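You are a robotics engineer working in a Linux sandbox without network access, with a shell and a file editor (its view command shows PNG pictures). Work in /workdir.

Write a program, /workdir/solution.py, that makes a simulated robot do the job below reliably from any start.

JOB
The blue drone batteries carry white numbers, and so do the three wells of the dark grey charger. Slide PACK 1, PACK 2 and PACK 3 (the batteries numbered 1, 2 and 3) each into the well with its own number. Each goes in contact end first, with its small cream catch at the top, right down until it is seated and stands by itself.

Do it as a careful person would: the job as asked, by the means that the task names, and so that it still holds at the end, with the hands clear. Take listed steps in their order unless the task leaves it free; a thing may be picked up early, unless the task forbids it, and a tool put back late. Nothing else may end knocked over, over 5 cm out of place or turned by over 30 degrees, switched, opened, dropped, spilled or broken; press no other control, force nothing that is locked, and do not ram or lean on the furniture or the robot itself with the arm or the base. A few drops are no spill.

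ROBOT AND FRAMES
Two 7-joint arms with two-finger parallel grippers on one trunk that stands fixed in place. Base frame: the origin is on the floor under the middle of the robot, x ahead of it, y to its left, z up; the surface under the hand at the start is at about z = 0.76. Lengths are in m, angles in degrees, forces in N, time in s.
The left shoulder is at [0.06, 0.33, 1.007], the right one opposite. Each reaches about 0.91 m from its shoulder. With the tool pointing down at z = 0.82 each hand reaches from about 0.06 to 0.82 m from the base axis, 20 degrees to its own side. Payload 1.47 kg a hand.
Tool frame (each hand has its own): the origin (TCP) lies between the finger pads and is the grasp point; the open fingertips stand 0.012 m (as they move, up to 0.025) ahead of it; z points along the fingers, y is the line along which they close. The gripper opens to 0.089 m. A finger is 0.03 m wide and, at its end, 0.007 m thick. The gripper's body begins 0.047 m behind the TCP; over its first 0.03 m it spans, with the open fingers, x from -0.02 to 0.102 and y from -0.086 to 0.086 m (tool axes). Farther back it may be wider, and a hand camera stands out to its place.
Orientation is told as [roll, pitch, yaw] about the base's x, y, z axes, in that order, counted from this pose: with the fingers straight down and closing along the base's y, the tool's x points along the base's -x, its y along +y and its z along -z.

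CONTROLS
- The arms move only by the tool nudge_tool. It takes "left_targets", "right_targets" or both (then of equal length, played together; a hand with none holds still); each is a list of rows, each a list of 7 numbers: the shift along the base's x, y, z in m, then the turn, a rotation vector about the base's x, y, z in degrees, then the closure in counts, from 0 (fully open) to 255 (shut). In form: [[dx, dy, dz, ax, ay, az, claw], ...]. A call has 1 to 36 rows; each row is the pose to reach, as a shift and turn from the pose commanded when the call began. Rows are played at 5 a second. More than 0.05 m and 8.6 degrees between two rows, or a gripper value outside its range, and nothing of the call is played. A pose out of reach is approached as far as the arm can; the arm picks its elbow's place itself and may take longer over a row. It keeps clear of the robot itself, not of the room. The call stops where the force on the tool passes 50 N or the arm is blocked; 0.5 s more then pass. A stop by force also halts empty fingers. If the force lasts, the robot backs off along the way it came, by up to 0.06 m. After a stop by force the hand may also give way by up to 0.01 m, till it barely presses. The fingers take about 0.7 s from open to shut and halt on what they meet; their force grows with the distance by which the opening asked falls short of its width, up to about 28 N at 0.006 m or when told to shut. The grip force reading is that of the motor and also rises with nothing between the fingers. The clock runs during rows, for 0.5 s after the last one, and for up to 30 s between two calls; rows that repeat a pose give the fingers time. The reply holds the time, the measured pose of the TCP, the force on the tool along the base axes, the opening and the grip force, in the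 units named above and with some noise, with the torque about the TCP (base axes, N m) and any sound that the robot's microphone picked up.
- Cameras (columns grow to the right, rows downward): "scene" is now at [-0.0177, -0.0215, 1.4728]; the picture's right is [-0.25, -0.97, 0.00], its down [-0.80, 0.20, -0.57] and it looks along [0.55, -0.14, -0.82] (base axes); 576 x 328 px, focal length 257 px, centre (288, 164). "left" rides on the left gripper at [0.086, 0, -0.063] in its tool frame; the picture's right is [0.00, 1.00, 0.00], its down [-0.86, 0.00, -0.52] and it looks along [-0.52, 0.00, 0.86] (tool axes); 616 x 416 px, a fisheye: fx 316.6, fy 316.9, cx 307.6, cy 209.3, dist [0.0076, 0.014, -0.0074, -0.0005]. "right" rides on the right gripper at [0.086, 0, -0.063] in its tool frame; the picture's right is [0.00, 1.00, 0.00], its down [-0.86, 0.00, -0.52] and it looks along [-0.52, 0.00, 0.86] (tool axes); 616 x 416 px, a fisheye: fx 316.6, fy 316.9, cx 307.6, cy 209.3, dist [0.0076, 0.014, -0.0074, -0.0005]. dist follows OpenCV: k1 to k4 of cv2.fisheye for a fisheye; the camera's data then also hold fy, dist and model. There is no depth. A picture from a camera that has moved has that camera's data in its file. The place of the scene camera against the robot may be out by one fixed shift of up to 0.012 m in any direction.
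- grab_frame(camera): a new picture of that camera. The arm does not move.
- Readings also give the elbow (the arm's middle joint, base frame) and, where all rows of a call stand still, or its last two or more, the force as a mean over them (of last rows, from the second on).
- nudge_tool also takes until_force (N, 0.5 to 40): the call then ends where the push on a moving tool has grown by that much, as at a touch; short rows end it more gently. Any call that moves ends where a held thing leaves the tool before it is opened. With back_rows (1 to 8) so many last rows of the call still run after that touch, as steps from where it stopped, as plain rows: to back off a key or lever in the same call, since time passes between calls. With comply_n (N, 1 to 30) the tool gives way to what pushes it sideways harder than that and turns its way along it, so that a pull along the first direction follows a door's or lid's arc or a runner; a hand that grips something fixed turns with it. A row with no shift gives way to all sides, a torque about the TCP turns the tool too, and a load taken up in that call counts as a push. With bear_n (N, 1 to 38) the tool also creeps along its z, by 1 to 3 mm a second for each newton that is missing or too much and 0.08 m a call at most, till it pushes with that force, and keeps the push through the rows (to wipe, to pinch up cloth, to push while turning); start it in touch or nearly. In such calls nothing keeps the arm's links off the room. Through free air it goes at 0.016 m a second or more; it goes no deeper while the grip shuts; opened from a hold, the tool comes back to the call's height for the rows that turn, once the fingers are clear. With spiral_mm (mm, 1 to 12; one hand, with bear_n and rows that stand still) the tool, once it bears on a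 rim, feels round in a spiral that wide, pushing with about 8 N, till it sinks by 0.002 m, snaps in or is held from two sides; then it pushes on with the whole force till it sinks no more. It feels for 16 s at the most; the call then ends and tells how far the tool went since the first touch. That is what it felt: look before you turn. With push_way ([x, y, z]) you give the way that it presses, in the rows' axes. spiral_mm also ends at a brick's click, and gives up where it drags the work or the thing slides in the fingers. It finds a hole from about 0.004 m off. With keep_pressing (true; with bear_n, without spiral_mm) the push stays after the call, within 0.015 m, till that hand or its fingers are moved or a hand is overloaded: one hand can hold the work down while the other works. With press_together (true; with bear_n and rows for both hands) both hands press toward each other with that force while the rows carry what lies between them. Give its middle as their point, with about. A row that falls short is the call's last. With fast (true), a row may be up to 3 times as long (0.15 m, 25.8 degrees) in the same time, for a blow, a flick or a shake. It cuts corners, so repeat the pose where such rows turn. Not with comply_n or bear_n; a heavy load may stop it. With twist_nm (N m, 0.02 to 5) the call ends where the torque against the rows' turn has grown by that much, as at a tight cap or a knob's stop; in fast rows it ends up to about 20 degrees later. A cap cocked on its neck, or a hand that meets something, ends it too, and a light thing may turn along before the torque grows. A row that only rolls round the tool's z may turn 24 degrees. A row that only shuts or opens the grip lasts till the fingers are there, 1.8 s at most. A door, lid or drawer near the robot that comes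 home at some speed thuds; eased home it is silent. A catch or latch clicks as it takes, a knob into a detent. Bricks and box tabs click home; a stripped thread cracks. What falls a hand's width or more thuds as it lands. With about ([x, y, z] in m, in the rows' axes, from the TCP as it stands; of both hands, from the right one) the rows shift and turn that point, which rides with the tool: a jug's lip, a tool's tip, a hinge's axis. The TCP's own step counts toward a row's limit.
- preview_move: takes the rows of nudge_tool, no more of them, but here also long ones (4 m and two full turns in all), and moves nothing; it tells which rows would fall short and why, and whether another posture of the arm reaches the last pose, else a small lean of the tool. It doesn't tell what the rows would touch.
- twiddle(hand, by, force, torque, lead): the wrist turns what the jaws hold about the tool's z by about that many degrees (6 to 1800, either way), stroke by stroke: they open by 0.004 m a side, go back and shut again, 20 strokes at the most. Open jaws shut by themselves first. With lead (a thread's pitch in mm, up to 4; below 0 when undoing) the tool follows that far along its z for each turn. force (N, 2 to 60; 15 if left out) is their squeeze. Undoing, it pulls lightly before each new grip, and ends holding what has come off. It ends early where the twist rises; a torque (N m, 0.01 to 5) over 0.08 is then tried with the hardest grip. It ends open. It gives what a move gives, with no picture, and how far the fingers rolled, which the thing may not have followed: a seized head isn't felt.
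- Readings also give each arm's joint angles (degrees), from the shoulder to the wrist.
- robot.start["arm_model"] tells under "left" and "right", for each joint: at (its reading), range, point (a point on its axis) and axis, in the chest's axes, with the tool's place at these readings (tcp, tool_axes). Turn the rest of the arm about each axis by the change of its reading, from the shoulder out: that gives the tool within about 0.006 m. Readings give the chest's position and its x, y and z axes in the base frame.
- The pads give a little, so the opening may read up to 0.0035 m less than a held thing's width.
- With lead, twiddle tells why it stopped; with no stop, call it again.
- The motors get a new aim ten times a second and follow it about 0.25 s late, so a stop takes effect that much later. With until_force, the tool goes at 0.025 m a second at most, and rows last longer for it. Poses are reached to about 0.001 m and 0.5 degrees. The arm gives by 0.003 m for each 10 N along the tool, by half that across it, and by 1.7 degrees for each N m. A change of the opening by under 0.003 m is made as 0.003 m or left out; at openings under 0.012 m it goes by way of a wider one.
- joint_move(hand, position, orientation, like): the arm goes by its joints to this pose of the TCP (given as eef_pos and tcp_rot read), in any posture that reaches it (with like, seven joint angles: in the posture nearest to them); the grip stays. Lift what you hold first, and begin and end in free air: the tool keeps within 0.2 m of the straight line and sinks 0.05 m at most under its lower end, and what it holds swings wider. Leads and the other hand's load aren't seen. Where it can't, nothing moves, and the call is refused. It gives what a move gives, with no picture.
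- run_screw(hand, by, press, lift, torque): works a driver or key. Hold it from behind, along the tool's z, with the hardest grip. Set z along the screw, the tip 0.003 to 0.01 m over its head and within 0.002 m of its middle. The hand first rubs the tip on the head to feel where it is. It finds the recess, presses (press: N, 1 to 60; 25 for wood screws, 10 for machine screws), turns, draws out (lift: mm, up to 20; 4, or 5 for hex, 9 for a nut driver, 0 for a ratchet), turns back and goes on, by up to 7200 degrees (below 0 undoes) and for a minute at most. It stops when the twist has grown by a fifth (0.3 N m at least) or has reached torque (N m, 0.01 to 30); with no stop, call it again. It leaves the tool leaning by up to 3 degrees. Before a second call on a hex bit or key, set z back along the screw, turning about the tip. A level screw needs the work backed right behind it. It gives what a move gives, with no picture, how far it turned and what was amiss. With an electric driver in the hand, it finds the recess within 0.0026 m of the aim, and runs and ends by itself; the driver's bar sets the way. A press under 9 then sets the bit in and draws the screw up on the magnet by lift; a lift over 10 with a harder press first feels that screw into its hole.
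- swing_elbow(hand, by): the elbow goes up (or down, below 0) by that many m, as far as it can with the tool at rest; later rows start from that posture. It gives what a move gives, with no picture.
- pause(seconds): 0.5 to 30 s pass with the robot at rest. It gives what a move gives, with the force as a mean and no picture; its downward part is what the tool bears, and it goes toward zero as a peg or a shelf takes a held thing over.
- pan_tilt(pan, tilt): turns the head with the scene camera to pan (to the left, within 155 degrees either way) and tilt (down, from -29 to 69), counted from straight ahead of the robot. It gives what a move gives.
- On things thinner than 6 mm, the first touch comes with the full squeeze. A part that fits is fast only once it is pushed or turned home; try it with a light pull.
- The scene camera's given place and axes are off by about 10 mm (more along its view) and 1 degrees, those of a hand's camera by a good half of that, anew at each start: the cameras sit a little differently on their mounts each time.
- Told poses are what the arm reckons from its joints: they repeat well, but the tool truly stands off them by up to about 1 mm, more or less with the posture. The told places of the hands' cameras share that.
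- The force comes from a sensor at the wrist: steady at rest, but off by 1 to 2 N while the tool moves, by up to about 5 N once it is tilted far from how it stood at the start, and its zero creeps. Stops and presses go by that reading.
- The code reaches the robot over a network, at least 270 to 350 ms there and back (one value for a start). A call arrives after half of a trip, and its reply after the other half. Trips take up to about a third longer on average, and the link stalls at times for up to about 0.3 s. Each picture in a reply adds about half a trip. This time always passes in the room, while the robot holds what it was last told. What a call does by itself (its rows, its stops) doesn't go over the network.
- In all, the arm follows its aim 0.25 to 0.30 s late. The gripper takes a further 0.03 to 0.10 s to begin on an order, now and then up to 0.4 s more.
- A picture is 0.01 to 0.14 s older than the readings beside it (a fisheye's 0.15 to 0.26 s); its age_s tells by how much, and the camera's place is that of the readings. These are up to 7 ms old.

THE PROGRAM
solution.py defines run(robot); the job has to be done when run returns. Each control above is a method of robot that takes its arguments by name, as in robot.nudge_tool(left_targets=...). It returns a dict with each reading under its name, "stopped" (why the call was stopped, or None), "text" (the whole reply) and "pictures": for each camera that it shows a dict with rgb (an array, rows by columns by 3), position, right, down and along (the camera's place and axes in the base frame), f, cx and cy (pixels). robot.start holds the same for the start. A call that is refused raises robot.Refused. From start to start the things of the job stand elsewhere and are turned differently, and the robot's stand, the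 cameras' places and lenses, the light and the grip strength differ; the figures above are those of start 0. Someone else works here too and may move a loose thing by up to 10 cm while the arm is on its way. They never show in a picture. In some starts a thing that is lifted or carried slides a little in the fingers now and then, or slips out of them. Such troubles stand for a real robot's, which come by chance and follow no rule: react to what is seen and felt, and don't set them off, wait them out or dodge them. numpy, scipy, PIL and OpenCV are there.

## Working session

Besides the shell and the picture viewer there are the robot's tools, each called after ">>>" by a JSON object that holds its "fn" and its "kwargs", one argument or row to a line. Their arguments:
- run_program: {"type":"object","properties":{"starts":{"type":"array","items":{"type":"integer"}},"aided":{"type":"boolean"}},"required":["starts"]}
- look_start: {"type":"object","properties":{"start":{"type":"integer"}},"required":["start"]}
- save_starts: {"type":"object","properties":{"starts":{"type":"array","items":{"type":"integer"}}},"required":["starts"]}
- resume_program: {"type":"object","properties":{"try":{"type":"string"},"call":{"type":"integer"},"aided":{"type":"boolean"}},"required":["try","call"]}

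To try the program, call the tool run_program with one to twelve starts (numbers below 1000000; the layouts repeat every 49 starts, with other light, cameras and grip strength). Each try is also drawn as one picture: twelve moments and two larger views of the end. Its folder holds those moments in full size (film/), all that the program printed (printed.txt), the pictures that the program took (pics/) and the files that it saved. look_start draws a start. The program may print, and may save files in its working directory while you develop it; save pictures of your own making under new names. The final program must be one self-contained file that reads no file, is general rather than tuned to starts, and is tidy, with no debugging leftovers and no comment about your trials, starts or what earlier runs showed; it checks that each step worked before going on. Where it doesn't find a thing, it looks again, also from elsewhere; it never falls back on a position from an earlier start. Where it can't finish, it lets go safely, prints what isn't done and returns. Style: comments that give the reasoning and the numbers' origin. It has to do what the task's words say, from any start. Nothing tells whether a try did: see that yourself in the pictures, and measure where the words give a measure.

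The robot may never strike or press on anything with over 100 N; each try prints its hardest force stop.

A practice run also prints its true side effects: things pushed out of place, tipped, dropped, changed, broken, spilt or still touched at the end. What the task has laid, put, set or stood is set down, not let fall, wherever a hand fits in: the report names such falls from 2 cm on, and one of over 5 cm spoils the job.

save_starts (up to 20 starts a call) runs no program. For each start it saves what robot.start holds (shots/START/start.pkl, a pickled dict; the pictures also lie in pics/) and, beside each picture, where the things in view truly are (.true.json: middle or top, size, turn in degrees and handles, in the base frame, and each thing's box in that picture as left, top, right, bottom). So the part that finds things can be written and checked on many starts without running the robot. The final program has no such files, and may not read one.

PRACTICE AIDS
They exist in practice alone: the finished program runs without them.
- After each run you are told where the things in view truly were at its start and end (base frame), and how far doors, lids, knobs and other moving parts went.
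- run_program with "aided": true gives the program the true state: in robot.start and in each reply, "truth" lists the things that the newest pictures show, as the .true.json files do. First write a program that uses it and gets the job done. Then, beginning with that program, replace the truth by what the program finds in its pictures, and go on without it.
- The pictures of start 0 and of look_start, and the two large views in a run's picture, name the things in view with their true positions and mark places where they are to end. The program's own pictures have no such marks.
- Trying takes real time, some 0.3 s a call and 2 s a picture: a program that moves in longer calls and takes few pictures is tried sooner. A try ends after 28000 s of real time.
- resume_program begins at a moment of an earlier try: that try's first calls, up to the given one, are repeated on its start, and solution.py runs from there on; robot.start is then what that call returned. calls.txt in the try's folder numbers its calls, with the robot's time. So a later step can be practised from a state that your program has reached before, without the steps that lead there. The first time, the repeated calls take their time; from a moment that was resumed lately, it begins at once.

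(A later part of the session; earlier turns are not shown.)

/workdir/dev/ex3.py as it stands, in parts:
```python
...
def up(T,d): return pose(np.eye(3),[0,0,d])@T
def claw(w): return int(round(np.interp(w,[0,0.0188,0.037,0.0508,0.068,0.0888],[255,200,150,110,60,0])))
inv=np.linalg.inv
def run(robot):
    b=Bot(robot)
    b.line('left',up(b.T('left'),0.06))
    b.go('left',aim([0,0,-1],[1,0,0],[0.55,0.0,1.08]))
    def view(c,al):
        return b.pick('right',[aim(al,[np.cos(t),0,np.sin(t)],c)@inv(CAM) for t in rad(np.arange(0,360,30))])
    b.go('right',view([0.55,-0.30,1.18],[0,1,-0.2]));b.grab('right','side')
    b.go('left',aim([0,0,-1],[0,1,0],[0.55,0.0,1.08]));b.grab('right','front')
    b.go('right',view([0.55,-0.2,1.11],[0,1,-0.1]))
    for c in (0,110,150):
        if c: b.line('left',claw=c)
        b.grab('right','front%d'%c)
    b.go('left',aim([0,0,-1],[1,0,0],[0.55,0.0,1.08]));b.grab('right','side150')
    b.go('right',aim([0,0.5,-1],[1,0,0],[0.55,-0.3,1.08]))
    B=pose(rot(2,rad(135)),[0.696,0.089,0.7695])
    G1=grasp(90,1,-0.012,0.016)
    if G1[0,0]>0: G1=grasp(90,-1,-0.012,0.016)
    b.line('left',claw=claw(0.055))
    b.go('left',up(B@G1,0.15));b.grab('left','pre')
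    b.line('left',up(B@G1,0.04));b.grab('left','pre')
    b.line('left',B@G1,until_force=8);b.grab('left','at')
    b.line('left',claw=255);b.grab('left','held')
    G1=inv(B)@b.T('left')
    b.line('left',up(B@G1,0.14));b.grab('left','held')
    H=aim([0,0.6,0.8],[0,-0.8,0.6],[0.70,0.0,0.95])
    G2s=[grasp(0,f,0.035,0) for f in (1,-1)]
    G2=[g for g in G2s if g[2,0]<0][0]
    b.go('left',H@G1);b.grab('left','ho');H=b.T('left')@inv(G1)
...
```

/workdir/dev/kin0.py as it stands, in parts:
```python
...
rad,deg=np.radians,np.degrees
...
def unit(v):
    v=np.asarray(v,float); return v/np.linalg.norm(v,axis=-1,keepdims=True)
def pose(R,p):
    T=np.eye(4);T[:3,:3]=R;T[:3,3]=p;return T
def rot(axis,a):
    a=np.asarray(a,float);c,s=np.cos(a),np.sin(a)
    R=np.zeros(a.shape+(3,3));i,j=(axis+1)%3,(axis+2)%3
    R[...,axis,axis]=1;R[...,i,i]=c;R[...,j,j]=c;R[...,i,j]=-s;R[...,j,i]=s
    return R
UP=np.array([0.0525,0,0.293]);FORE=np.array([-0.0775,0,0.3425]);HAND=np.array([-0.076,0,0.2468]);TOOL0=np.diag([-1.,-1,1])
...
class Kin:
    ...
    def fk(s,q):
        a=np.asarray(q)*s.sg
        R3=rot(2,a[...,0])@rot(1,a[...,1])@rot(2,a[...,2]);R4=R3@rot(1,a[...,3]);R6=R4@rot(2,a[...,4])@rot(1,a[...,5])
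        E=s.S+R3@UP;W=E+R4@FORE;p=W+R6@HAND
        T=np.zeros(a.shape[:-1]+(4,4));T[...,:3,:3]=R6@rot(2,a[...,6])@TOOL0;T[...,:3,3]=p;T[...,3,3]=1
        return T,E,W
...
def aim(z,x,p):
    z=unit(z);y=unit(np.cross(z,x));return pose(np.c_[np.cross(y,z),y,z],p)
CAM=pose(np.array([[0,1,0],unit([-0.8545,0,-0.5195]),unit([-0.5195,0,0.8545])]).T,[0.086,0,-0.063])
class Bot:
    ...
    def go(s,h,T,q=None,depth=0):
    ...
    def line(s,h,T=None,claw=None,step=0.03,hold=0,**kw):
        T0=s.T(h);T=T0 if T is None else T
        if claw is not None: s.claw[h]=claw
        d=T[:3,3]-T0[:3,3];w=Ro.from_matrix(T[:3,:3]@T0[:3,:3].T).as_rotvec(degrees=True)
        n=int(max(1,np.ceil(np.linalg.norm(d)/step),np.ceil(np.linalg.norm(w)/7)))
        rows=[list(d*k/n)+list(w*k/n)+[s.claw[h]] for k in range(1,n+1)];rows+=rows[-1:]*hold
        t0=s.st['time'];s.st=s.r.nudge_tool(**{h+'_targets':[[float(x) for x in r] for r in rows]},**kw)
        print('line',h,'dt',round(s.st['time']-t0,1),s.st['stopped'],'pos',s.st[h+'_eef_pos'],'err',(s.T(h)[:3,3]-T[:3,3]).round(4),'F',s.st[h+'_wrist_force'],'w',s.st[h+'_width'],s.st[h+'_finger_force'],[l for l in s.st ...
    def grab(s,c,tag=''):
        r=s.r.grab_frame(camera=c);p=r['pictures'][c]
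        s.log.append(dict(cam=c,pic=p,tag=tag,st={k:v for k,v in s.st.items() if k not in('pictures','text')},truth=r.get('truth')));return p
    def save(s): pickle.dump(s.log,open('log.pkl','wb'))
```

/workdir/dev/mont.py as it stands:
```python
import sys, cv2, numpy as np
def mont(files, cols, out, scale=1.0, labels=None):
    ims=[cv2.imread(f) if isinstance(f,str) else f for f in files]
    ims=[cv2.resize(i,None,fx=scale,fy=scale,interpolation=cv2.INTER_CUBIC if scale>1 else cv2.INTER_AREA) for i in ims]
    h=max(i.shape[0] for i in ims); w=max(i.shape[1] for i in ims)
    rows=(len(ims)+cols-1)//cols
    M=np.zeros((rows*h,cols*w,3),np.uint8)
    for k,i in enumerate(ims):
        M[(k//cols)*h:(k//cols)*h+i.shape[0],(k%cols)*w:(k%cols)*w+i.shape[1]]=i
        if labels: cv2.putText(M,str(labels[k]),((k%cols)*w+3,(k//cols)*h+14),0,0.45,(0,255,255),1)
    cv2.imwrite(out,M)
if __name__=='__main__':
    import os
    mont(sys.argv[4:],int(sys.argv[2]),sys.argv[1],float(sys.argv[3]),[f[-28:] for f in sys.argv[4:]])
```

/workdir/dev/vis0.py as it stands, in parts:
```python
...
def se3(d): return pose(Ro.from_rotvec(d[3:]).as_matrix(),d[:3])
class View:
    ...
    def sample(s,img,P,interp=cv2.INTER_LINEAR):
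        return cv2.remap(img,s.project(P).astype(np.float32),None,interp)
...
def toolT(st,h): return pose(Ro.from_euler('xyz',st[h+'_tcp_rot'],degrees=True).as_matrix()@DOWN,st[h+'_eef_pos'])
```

View /workdir/v/a.png

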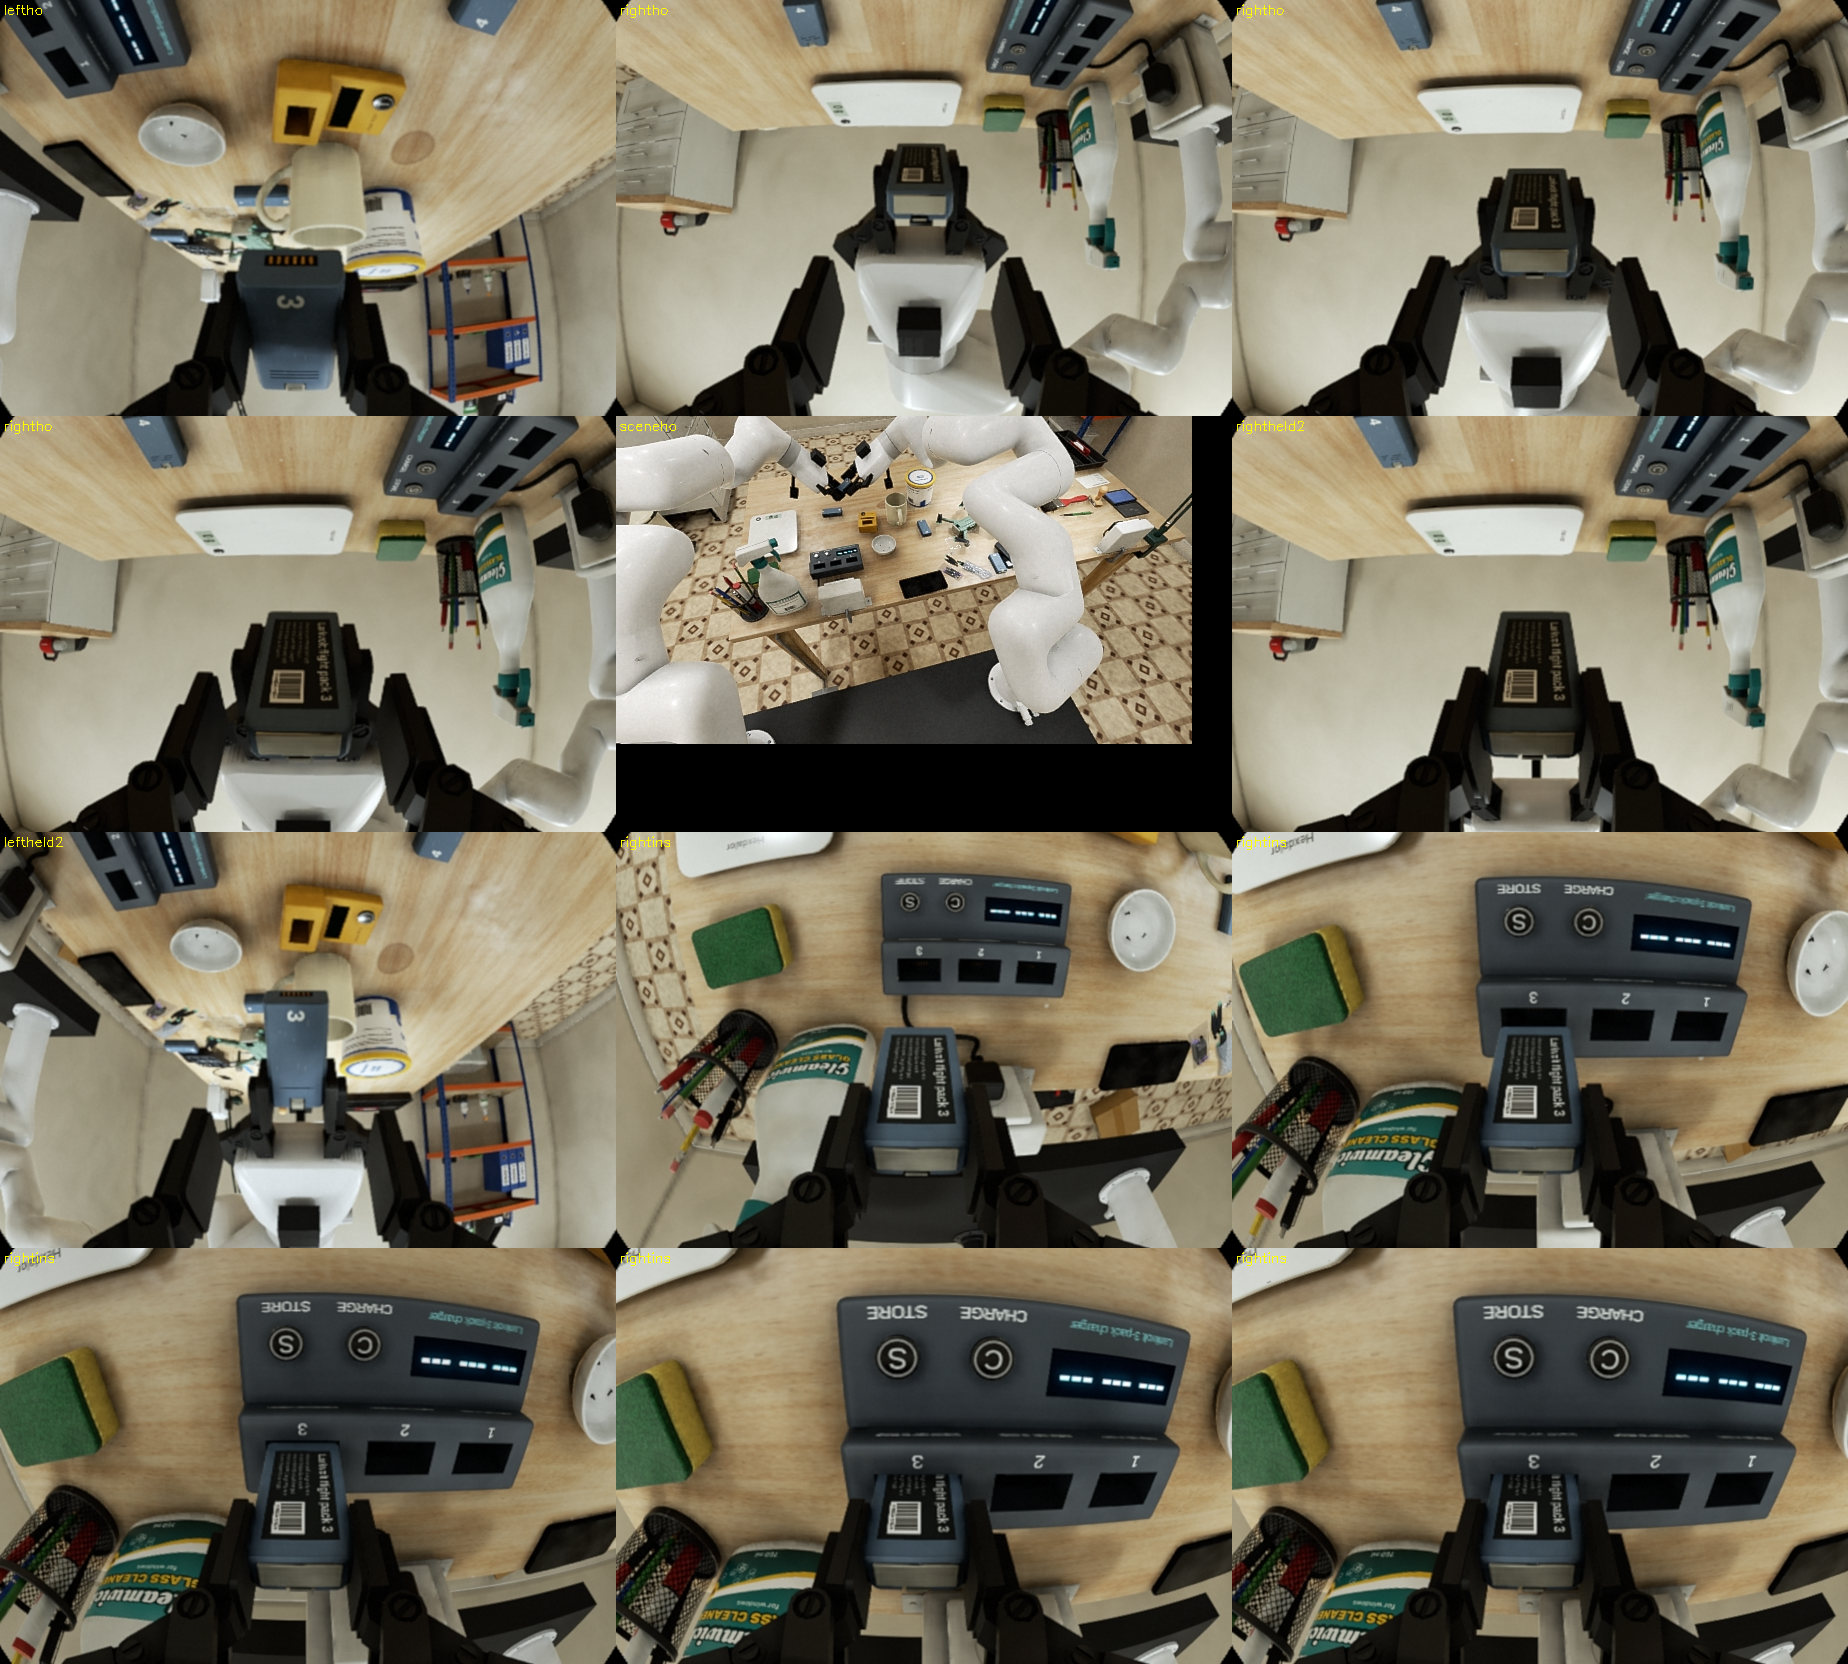

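```bash
cd /workdir; python3 - <<'E'
s=open('dev/ex3.py').read()
head=s[:s.index("def run(robot)")]
open('dev/ex5.py','w').write(head+'''
def run(robot):
    b=Bot(robot);b.claw['right']=255;b.claw['left']=claw(0.06)
    T=b.T('right')
    b.line('right',up(T,-0.002),hold=3,bear_n=20);print(b.st['right_mean force'])
    b.line('right',claw=claw(0.041));b.line('right',up(T,0.05));b.grab('right','after')
    b.line('right',claw=claw(0.04))
    for g in (0.009,0.012,0.015,0.018,0.022):
        w=b.st['right_width'];P=T.copy();P[1,3]=0.122-0.0175-g-w/2;P[2,3]=0.844+0.0245+0.003
        b.line('right',P);b.line('right',up(P,-0.042),until_force=4,step=0.004);print('gap',g,'depth',round(0.844+0.0245-b.T('right')[2,3],4))
        b.line('right',P)
    b.go('right',aim([0,0,-1],[1,0,0],[0.6,-0.1,1.05]))
    b.go('left',aim([0,-0.8,-0.6],[0,-0.6,0.8],[0.6,0.08,1.1]));b.grab('left','front')
    b.go('right',aim([0,0,-1],[0,1,0],[0.6,-0.1,1.05]));b.grab('left','front')
    b.go('left',aim([0,-1,0],[0,0,1],[0.6,0.12,1.12]));b.grab('left','front')
    b.go('right',aim([0,0,-1],[1,0,0],[0.6,-0.1,1.05]));b.grab('left','front');b.grab('scene','s')
    b.save()
''')
open('dev/ex6.py','w').write(head+'''
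def run(robot):
    b=Bot(robot)
    def cam(c,tilt,az=0):
        al=np.array([np.cos(rad(az))*np.sin(rad(tilt)),np.sin(rad(az))*np.sin(rad(tilt)),-np.cos(rad(tilt))])
        r=unit(np.cross(al,[np.cos(rad(az)),np.sin(rad(az)),0]));return pose(np.c_[r,np.cross(al,r),al],c)@inv(CAM)
    def shots(h,T,ds,tag):
        b.go(h,T);b.grab(h,tag)
        for d in ds: b.line(h,pose(np.eye(3),d)@T,step=0.045);b.grab(h,tag)
    for h,sd in(('left',1),('right',-1)):
        b.line(h,pose(b.T(h)[:3,:3],np.r_[b.T(h)[:2,3],1.09]))
        for c,t in [((0.62,0.12),10),((0.34,0.12),0),((0.34,0.55),0),((0.62,0.55),10)]:
            shots(h,cam([c[0],c[1]*sd,1.26],t),[[0.04,0.04*sd,0]],'survey')
    shots('right',cam([0.44,-0.46,0.95],10),[[0.0,-0.025,0],[0.025,0,0]],'close')
    shots('right',cam([0.34,-0.46,0.93],40),[[0.0,-0.025,0],[0.02,0,0.015]],'close')
    b.go('right',cam([0.4,-0.4,1.2],10))
    b.go('left',cam([0.62,0.1,1.26],10))
    shots('left',cam([0.68,0.085,0.97],10),[[0.0,-0.025,0],[0.025,0,0]],'close')
    b.save()
''')
E
cat dev/kin0.py dev/ex5.py > solution.py; tail -3 runs/008_start0/calls.txt
```

```text
48 67.3 s grab_frame
49 69.7 s nudge_tool
50 70.0 s grab_frame
```

>>> {"fn": "resume_program", "kwargs": {
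  "try": "runs/008_start0",
  "call": 49,
  "aided": true
}}

```text
start 0: the program ran to its end; ended at 116 s after 30 calls; force stops 0; side effects: none; picture: runs/009_start0/film.png
truly, at the start (base frame, m): drone battery middle [0.696, 0.089, 0.769], turned 135.0 degrees; right charger well top [0.54, 0.122, 0.77], turned 90.0 degrees; drone battery middle [0.424, -0.456, 0.769], turned 178.0 degrees; middle charger well top [0.54, 0.07, 0.77], turned 90.0 degrees; drone battery middle [0.646, -0.264, 0.769], turned 2.0 degrees; left charger well top [0.54, 0.018, 0.77], turned 90.0 degrees; spray bottle trigger middle [0.446, 0.184, 0.985], turned to -0.0 degrees (shut 0.0, open 20.0); spray bottle middle [0.44, 0.22, 0.895], turned 100.0 degrees; battery charger plug middle [0.427, 0.06, 0.818], turned 90.0 degrees; battery charger cord middle [0.471, 0.106, 0.766]; pencil middle [0.477, 0.314, 0.849], turned 151.0 degrees; battery charger middle [0.568, 0.07, 0.779], turned 90.0 degrees; STORE button middle [0.597, 0.13, 0.784], slid to -0.0 (shut 0.0, open 0.002); CHARGE button middle [0.597, 0.092, 0.784], slid to -0.0 (shut 0.0, open 0.002); pen middle [0.425, 0.316, 0.835], turned 28.0 degrees; marker pen middle [0.447, 0.313, 0.831], turned -163.0 degrees
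truly, at the end (base frame, m): drone battery middle [0.541, 0.123, 0.807], turned -133.0 degrees; right charger well top [0.54, 0.122, 0.77], turned 90.0 degrees; drone battery middle [0.424, -0.456, 0.769], turned 178.0 degrees; middle charger well top [0.54, 0.07, 0.77], turned 90.0 degrees; drone battery middle [0.646, -0.264, 0.769], turned 2.0 degrees; left charger well top [0.54, 0.018, 0.77], turned 90.0 degrees; spray bottle trigger middle [0.446, 0.184, 0.985], turned to -0.0 degrees (shut 0.0, open 20.0); screw dish middle [0.59, -0.1, 0.775], turned 90.0 degrees; mug middle [0.71, -0.178, 0.807], turned -180.0 degrees; battery tester middle [0.73, -0.066, 0.779], turned 82.0 degrees; TEST button middle [0.767, -0.055, 0.782], slid to -0.0 (shut 0.0, open 0.002); battery charger middle [0.569, 0.07, 0.779], turned 90.0 degrees; battery catch middle [0.678, -0.263, 0.778], slid to -0.0 (shut 0.0, open 0.002); battery charger plug middle [0.427, 0.06, 0.818], turned 90.0 degrees; spray bottle middle [0.44, 0.22, 0.895], turned 100.0 degrees; CHARGE button middle [0.597, 0.092, 0.784], slid to -0.0 (shut 0.0, open 0.002)
truly, parts that move: spray bottle trigger turns from 0 (shut) to 20 (open) degrees: -0 at the start, -0 to -0 on the way, -0 at the end; STORE button slides from 0 (shut) to 2 (open) mm: -0 at the start, -0 to -0 on the way, -0 at the end; CHARGE button slides from 0 (shut) to 2 (open) mm: -0 at the start, -0 to -0 on the way, -0 at the end; battery catch slides from 0 (shut) to 2 (open) mm: -0 at the start, -0 to -0 on the way, -0 at the end; TEST button slides from 0 (shut) to 2 (open) mm: -0 at the start, -0 to -0 on the way, -0 at the end
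.0012 0.0004 0.0309] F [0.2, -0.2, 0.8] w 0.0413 0.0 ["stopped in row 5 (right hand): the force on the tool changed by as much as was asked; the commanded pose now lies on the row's line, as far along as the tool got"]
gap 0.009 depth 0.0081
line right dt 1.2 None pos [0.5377, 0.075, 0.872] err [-0.0015  0.0001  0.0005] F [0.0, 0.4, 0.2] w 0.0413 0.0 []
line right dt 1.0 None pos [0.5396, 0.0717, 0.8711] err [ 0.0004 -0.0001 -0.0004] F [0.1, 0.3, 0.0] w 0.0413 0.0 []
line right dt 3.1 None pos [0.539, 0.0714, 0.8289] err [-0.0002 -0.0004 -0.0006] F [0.1, -0.3, 0.0] w 0.0413 0.1 []
gap 0.012 depth 0.0396
line right dt 1.2 None pos [0.5391, 0.0717, 0.8716] err [-0.0001 -0.0001  0.0001] F [-0.2, 0.2, 0.0] w 0.0413 0.0 []
line right dt 1.0 None pos [0.5401, 0.0696, 0.8716] err [0.0009 0.0008 0.0001] F [0.1, 0.1, 0.1] w 0.0413 0.2 []
line right dt 3.1 None pos [0.5388, 0.0682, 0.8302] err [-0.0004 -0.0006  0.0007] F [0.3, 0.0, 0.3] w 0.0413 0.1 []
gap 0.015 depth 0.0383
line right dt 1.2 None pos [0.5393, 0.0688, 0.8713] err [ 0.0001 -0.     -0.0002] F [0.1, 0.1, -0.2] w 0.0413 0.1 []
line right dt 1.2 None pos [0.5391, 0.0658, 0.8714] err [-0.0001 -0.     -0.0001] F [0.1, 0.0, 0.1] w 0.0413 0.0 []
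line right dt 3.0 None pos [0.539, 0.0659, 0.8294] err [-0.0002  0.0001 -0.0001] F [0.2, 0.0, 0.0] w 0.0413 0.0 []
gap 0.018 depth 0.0391
line right dt 1.3 None pos [0.5394, 0.0653, 0.8714] err [ 0.0002 -0.0005 -0.0001] F [0.1, -0.1, -0.4] w 0.0413 0.1 []
line right dt 1.0 None pos [0.5396, 0.0626, 0.8718] err [0.0004 0.0008 0.0003] F [0.0, 0.1, 0.0] w 0.0413 0.0 []
line right dt 3.0 None pos [0.5387, 0.0623, 0.8292] err [-0.0005  0.0005 -0.0003] F [-0.2, 0.0, 0.0] w 0.0413 0.0 []
gap 0.022 depth 0.0393
line right dt 1.3 None pos [0.5392, 0.0606, 0.8712] err [ 0.     -0.0012 -0.0003] F [0.3, 0.2, -0.4] w 0.0413 0.0 []
go right [11. 24. 17. 73. -7. 84. 27.] err [ 1.  -0.1 -1.2  0.2  0.3 -0.1 -0.2] max 23.0 dt 2.2 None [-0.0006  0.0004 -0.0012]
go left [  6.  13.   1.  93.  55.  74. -99.] err [-2.2  0.1  2.6 -0.2 -0.9 -0.3  0.6] max 90.0 dt 2.8 None [ 0.0002 -0.0001  0.0001]
go right [ 11.  24.  17.  73.  -7.  84. -63.] err [-0.8  0.1  1.  -0.1 -0.5 -0.   0.3] max 90.0 dt 4.1 None [ 0.0004 -0.0002  0.0002]
go left [ -34.   22.   36.  103.   79.   84. -120.] err [ 0.9 -0.1 -1.1 -0.2  0.1  0.4  0.1] max 38.0 dt 2.2 None [-0.0001  0.0001 -0.0001]
go right [11. 24. 17. 73. -7. 84. 27.] err [ 1.1 -0.2 -1.6  0.1  0.7 -0.2 -0.6] max 90.0 dt 3.3 None [ 0.0003 -0.0001 -0.0003]
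```

```bash
cd /workdir; head -3 runs/009_start0/printed.txt | cut -c1-300; cat dev/kin0.py dev/ex6.py > solution.py; python3 - <<'E'
import sys; sys.path.insert(0,'/workdir/dev')
from vis0 import *
from mont import *
L=pickle.load(open('/workdir/runs/009_start0/log.pkl','rb'))
out=[]
for l in L[1:5]:
    v=View(l['pic'],'left');v.T=v.told@se3(np.r_[0.0008,-0.005,0,rad([-0.28,0.27,-0.15])]);T=toolT(l['st'],'right')
    # resample onto the tool plane that faces the camera
    d=(v.T[:3,3]-T[:3,3])@T[:3,:3];ax=1 if abs(d[0])>abs(d[1]) else 0
    a,z=np.meshgrid(np.arange(-130,130,0.6)/1000,np.arange(-330,50,0.6)/1000)
    P=np.zeros(a.shape+(3,));P[...,ax]=a;P[...,2]=z
    im=v.sample(v.rgb,P@T[:3,:3].T+T[:3,3],cv2.INTER_CUBIC)[...,::-1];im=(255*(im/255.)**0.6).astype(np.uint8).copy()
    for k in range(-100,101,50): cv2.line(im,(int((k+130)/0.6),0),(int((k+130)/0.6),700),(0,0,255),1)
    for k in range(-300,51,50): cv2.line(im,(0,int((k+330)/0.6)),(700,int((k+330)/0.6)),(0,0,255),1)
    out.append(im);print(ax,d)
mont(out,4,'v/a.png')
E
```

```text
line right dt 1.6 None pos [0.5397, 0.1231, 0.8424] err [0.0005 0.0008 0.0019] F [-7.3, -6.6, 19.2] w 0.0353 27.9 []
[-6.67, -6.26, 17.27]
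line right dt 2.1 None pos [0.5396, 0.1229, 0.8425] err [-0.0001 -0.0002  0.0001] F [0.0, 0.1, 0.1] w 0.0413 0.1 []
0 [-8.83314642e-05 -1.72576504e-01 -1.61663573e-01]
1 [ 0.17365545 -0.00129238 -0.16036108]
1 [ 0.28000617 -0.00159782 -0.1623743 ]
0 [-0.00052159 -0.28029317 -0.16238479]
```

View /workdir/v/a.png

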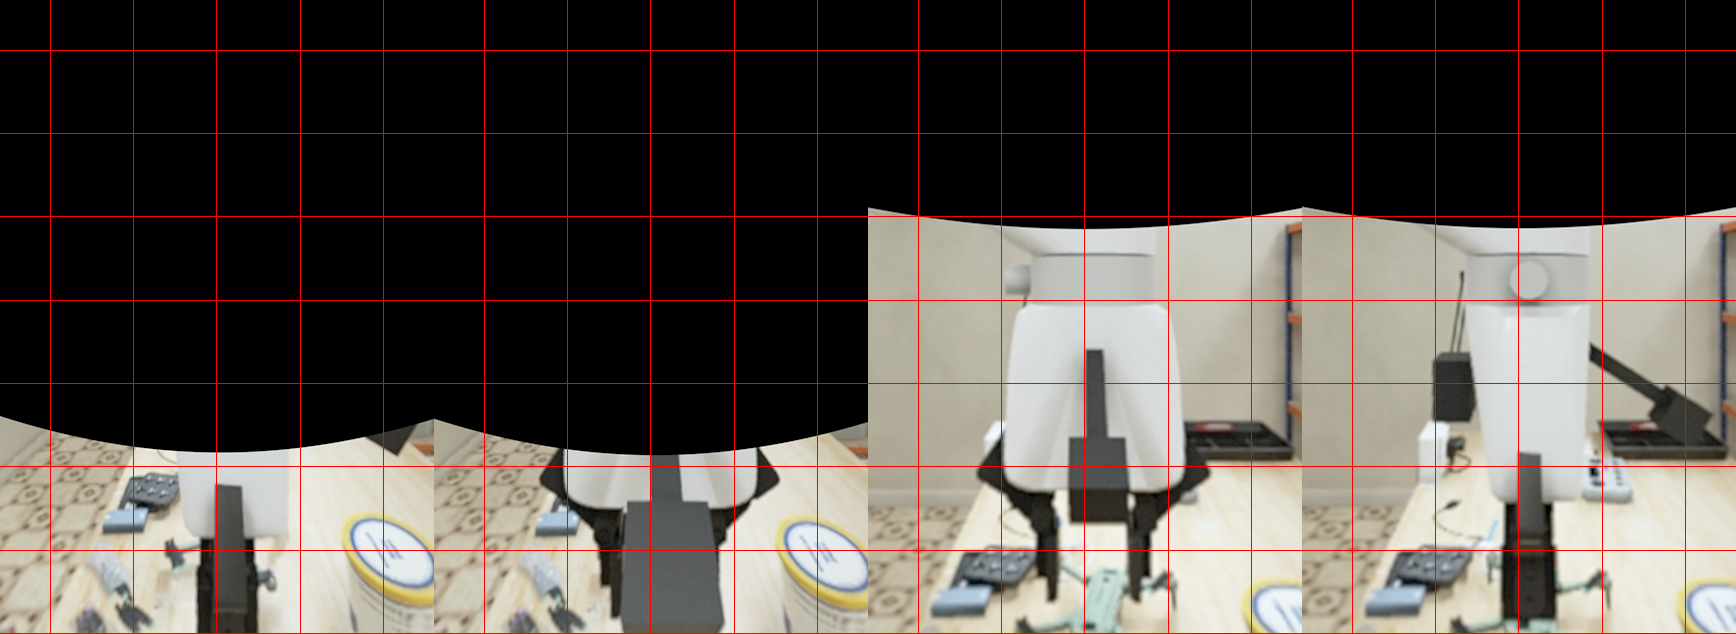

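>>> {"fn": "run_program", "kwargs": {
  "starts": [16],
  "aided": true
}}

```text
start 16: the program ran to its end; ended at 76 s after 61 calls; force stops 0; side effects: none; picture: runs/010_start16/film.png
truly, at the start (base frame, m): drone battery middle [0.699, 0.085, 0.769], turned -124.0 degrees; right charger well top [0.54, 0.122, 0.77], turned 90.0 degrees; drone battery middle [0.424, -0.456, 0.769], turned 178.0 degrees; middle charger well top [0.54, 0.07, 0.77], turned 90.0 degrees; drone battery middle [0.502, -0.458, 0.769], turned 174.0 degrees; left charger well top [0.54, 0.018, 0.77], turned 90.0 degrees; plain right-hand rear propeller middle [0.527, -0.363, 0.802], turned to 0.0 degrees (shut 0.0, open 360.0); plain right-hand rear propeller middle [0.527, -0.364, 0.8], turned to 0.0 degrees (shut 0.0, open 360.0); printed propeller packet middle [0.437, -0.295, 0.765], turned -143.0 degrees; plain right-hand purple-tipped propeller middle [0.431, -0.296, 0.763], turned 47.0 degrees; plain right-hand purple-tipped propeller middle [0.427, -0.29, 0.762], turned 42.0 degrees; dotted left-hand purple-tipped propeller middle [0.435, -0.304, 0.762], turned -137.0 degrees; dotted left-hand green-tipped propeller middle [0.475, -0.309, 0.761], turned 36.0 degrees; rear right drone motor middle [0.518, -0.38, 0.794], turned to 0.0 degrees (shut 0.0, open 360.0); dotted left-hand green-tipped propeller middle [0.487, -0.315, 0.761], turned 28.0 degrees; black phone middle [0.41, -0.19, 0.764], turned -177.0 degrees
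truly, at the end (base frame, m): drone battery middle [0.699, 0.085, 0.769], turned -124.0 degrees; right charger well top [0.54, 0.122, 0.77], turned 90.0 degrees; drone battery middle [0.424, -0.456, 0.769], turned 178.0 degrees; middle charger well top [0.54, 0.07, 0.77], turned 90.0 degrees; drone battery middle [0.502, -0.458, 0.769], turned 174.0 degrees; left charger well top [0.54, 0.018, 0.77], turned 90.0 degrees; battery catch middle [0.681, 0.059, 0.778], slid to -0.0 (shut 0.0, open 0.002); CHARGE button middle [0.597, 0.092, 0.784], slid to -0.0 (shut 0.0, open 0.002); STORE button middle [0.597, 0.13, 0.784], slid to -0.0 (shut 0.0, open 0.002); battery charger middle [0.568, 0.07, 0.779], turned 90.0 degrees; battery catch middle [0.823, 0.092, 0.778], slid to -0.0 (shut 0.0, open 0.002); drone battery middle [0.82, 0.06, 0.769], turned 84.0 degrees; battery tester middle [0.73, -0.066, 0.779], turned 82.0 degrees; TEST button middle [0.767, -0.055, 0.782], slid to -0.0 (shut 0.0, open 0.002); screw dish middle [0.59, -0.1, 0.775], turned 90.0 degrees; kitchen scale middle [0.755, 0.28, 0.769], turned 90.0 degrees
truly, parts that move: plain right-hand rear propeller turns from 0 (shut) to 360 (open) degrees: 0 at the start, 0 to 0 on the way, 0 at the end; plain right-hand rear propeller turns from 0 (shut) to 360 (open) degrees: 0 at the start, 0 to 0 on the way, 0 at the end; rear right drone motor turns from 0 (shut) to 360 (open) degrees: 0 at the start, 0 to 0 on the way, 0 at the end; spray bottle trigger turns from 0 (shut) to 20 (open) degrees: -0 at the start, -0 to -0 on the way, -0 at the end; dotted left-hand rear propeller turns from 0 (shut) to 360 (open) degrees: -0 at the start, -0 to -0 on the way, -0 at the end; dotted left-hand rear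 propeller turns from 0 (shut) to 360 (open) degrees: -0 at the start, -0 to -0 on the way, -0 at the end; TEST button slides from 0 (shut) to 2 (open) mm: -0 at the start, -0 to -0 on the way, -0 at the end; rear left drone motor turns from 0 (shut) to 360 (open) degrees: -0 at the start, -0 to -0 on the way, -0 at the end
1] w 0.0887 0.0 []
REFUSED 0 [ 50. -20. -82. 169. -11. -21. -26.] [  92.  -50. -160.  172.  -56.  -75.  -45.] [ 0.372 -0.46   0.828] [ 0.95  0.   -0.32] it found no way there; nothing moved
go right [  71.  -35. -121.  171.  -33.  -48.  -36.] err [ 0.6 -0.1 -0.7  0.  -0.3 -0.4  0.2] max 39.0 dt 2.7 None [-0.0001  0.0004 -0.0006]
REFUSED 1 [  72.  -35. -122.  171.  -34.  -49.  -36.] [  92.  -50. -160.  172.  -56.  -75.  -45.] [ 0.372 -0.46   0.828] [ 0.95  0.   -0.32] it found no way there; nothing moved
go right [  82.  -43. -141.  171.  -45.  -62.  -40.] err [ 1.   0.6 -0.8 -0.1 -0.3 -0.4  0.8] max 19.0 dt 1.9 None [-0.0003  0.0003 -0.0006]
REFUSED 2 [  83.  -42. -142.  171.  -45.  -62.  -40.] [  92.  -50. -160.  172.  -56.  -75.  -45.] [ 0.372 -0.46   0.828] [ 0.95  0.   -0.32] it found no way there; nothing moved
go right [  87.  -46. -151.  172.  -51.  -69.  -42.] err [-5.4 -2.1  3.8  0.7  1.   3.1 -3.8] max 9.0 dt 1.6 None [-0.0003  0.0001 -0.    ]
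REFUSED 3 [  82.  -48. -148.  172.  -50.  -66.  -46.] [  92.  -50. -160.  172.  -56.  -75.  -45.] [ 0.372 -0.46   0.828] [ 0.95  0.   -0.32] it found no way there; nothing moved
line right dt 1.4 None pos [0.3864, -0.4635, 0.835] err [ 0.0143 -0.0035  0.0067] F [0.2, -0.1, -0.3] w 0.0887 0.1 ["right hand out of reach, approached as far as the arm can: row 1 (row 1: the arm would meet the robot's body; short by 0.016 m and 1.0 degrees)"]
   -> [  81.  -50. -150.  173.  -52.  -66.  -47.]
line right dt 2.0 None pos [0.3721, -0.4854, 0.8288] err [ 0.     -0.0004  0.0005] F [-0.3, 0.0, -0.2] w 0.0887 0.2 []
line right dt 1.8 None pos [0.3919, -0.4593, 0.8429] err [-0.0002  0.0007 -0.0004] F [0.1, -0.4, -0.2] w 0.0887 0.0 []
go right [  4. -67. -17. 158. -13.  47.  -3.] err [-0.8  0.2  0.7  0.1  0.8 -0.2 -0.4] max 123.0 dt 4.0 None [ 0.0002  0.0002 -0.    ]
go left [ 135.   15. -114.  109.   -4.   39.   27.] err [-3.5  2.2  2.2 -0.1  4.1  0.1 -2.8] max 55.0 dt 3.0 None [0.0002 0.0011 0.0003]
go left [ 156.  -40. -124.  110.  -97.   40.   93.] err [-2.9 -0.4  3.7 -0.3  1.8  2.4 -3.1] max 98.0 dt 3.0 stopped (left hand): the arm was blocked; the commanded pose is now the measured one [0.0039 0.0068 0.014 ]
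line left dt 1.6 None pos [0.6566, 0.0613, 0.8661] err [-0.0004  0.0013  0.0002] F [0.3, -0.1, 0.4] w 0.0887 0.0 ['the left wrist leant on something, up to 20 N', 'stops so far: 1']
line left dt 1.6 None pos [0.6812, 0.0837, 0.866] err [-0.0008 -0.0013  0.0001] F [0.2, -0.5, 0.4] w 0.0887 0.0 ['stops so far: 1']
```

```bash
cd /workdir; cat > dev/armov.py <<'E'
import sys; sys.path.insert(0,'/workdir/dev')
from vis0 import *
from mont import *
def frames(k,q):
    a=np.asarray(q)*k.sg
    R3=rot(2,a[0])@rot(1,a[1])@rot(2,a[2]);R4=R3@rot(1,a[3]);R5=R4@rot(2,a[4]);R6=R5@rot(1,a[5])
    E=k.S+R3@UP;W=E+R4@FORE
    return {2:pose(rot(2,a[0])@rot(1,a[1]),k.S),3:pose(R3,E),4:pose(R4,E),5:pose(R5,W),6:pose(R6,W),7:k.fk(q)[0]}
SP=[(2,(0,0,0),.075),(3,(-.0525,0,-.2),.06),(3,(-.0525,0,-.11),.06),(3,(0,0,0),.06),(4,(-.0775,0,.09),.05),(4,(-.0775,0,.16),.045),(4,(-.0775,0,.22),.045),(5,(0,0,0),.05),(6,(-.076,0,0),.05),(6,(-.076,0,.06),.045)]
if __name__=='__main__':
  out=[]
  for s in [2,4,6,8,10,28]:
    d=pickle.load(open(f'shots/{s}/start.pkl','rb'));p=d['pictures']['scene'];im=cv2.resize(p['rgb'][...,::-1],None,fx=1.6,fy=1.6,interpolation=cv2.INTER_CUBIC)
    R=np.c_[p['right'],p['down'],p['along']]
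    def pr(P):
        C=(P-p['position'])@R;return tuple(((C[:2]/C[2]*p['f']+[p['cx'],p['cy']])*1.6).astype(int)),C[2]
    for h in('left','right'):
        F=frames(Kin(h),rad(d[h+'_joint angles']))
        for l,c,r in SP:
            P=F[l][:3,:3]@c+F[l][:3,3];uv,z=pr(P)
            if z>0.1: cv2.circle(im,uv,int(r/z*p['f']*1.6),(0,0,255),1)
        for l in (3,5):
            P=F[l][:3,3];y=F[l][:3,1]
            if pr(P)[1]>0.1:
                cv2.line(im,pr(P)[0],pr(P+0.1*y)[0],(0,200,0),2);cv2.line(im,pr(P)[0],pr(P-0.1*y)[0],(255,0,0),2)
    out.append(im)
  mont(out,2,'v/a.png')
  np.set_printoptions(precision=3,suppress=True)
  F=frames(Kin('left'),rad([153,-40.4,-120.3,110,-95,42,90]));print(F[3][:3,3],F[5][:3,3],F[5][:3,1],F[7][:3,3])
E
python3 dev/armov.py
```

```text
[0.268 0.385 1.213] [0.498 0.165 1.065] [0.76  0.008 0.65 ] [0.659 0.092 0.877]
```

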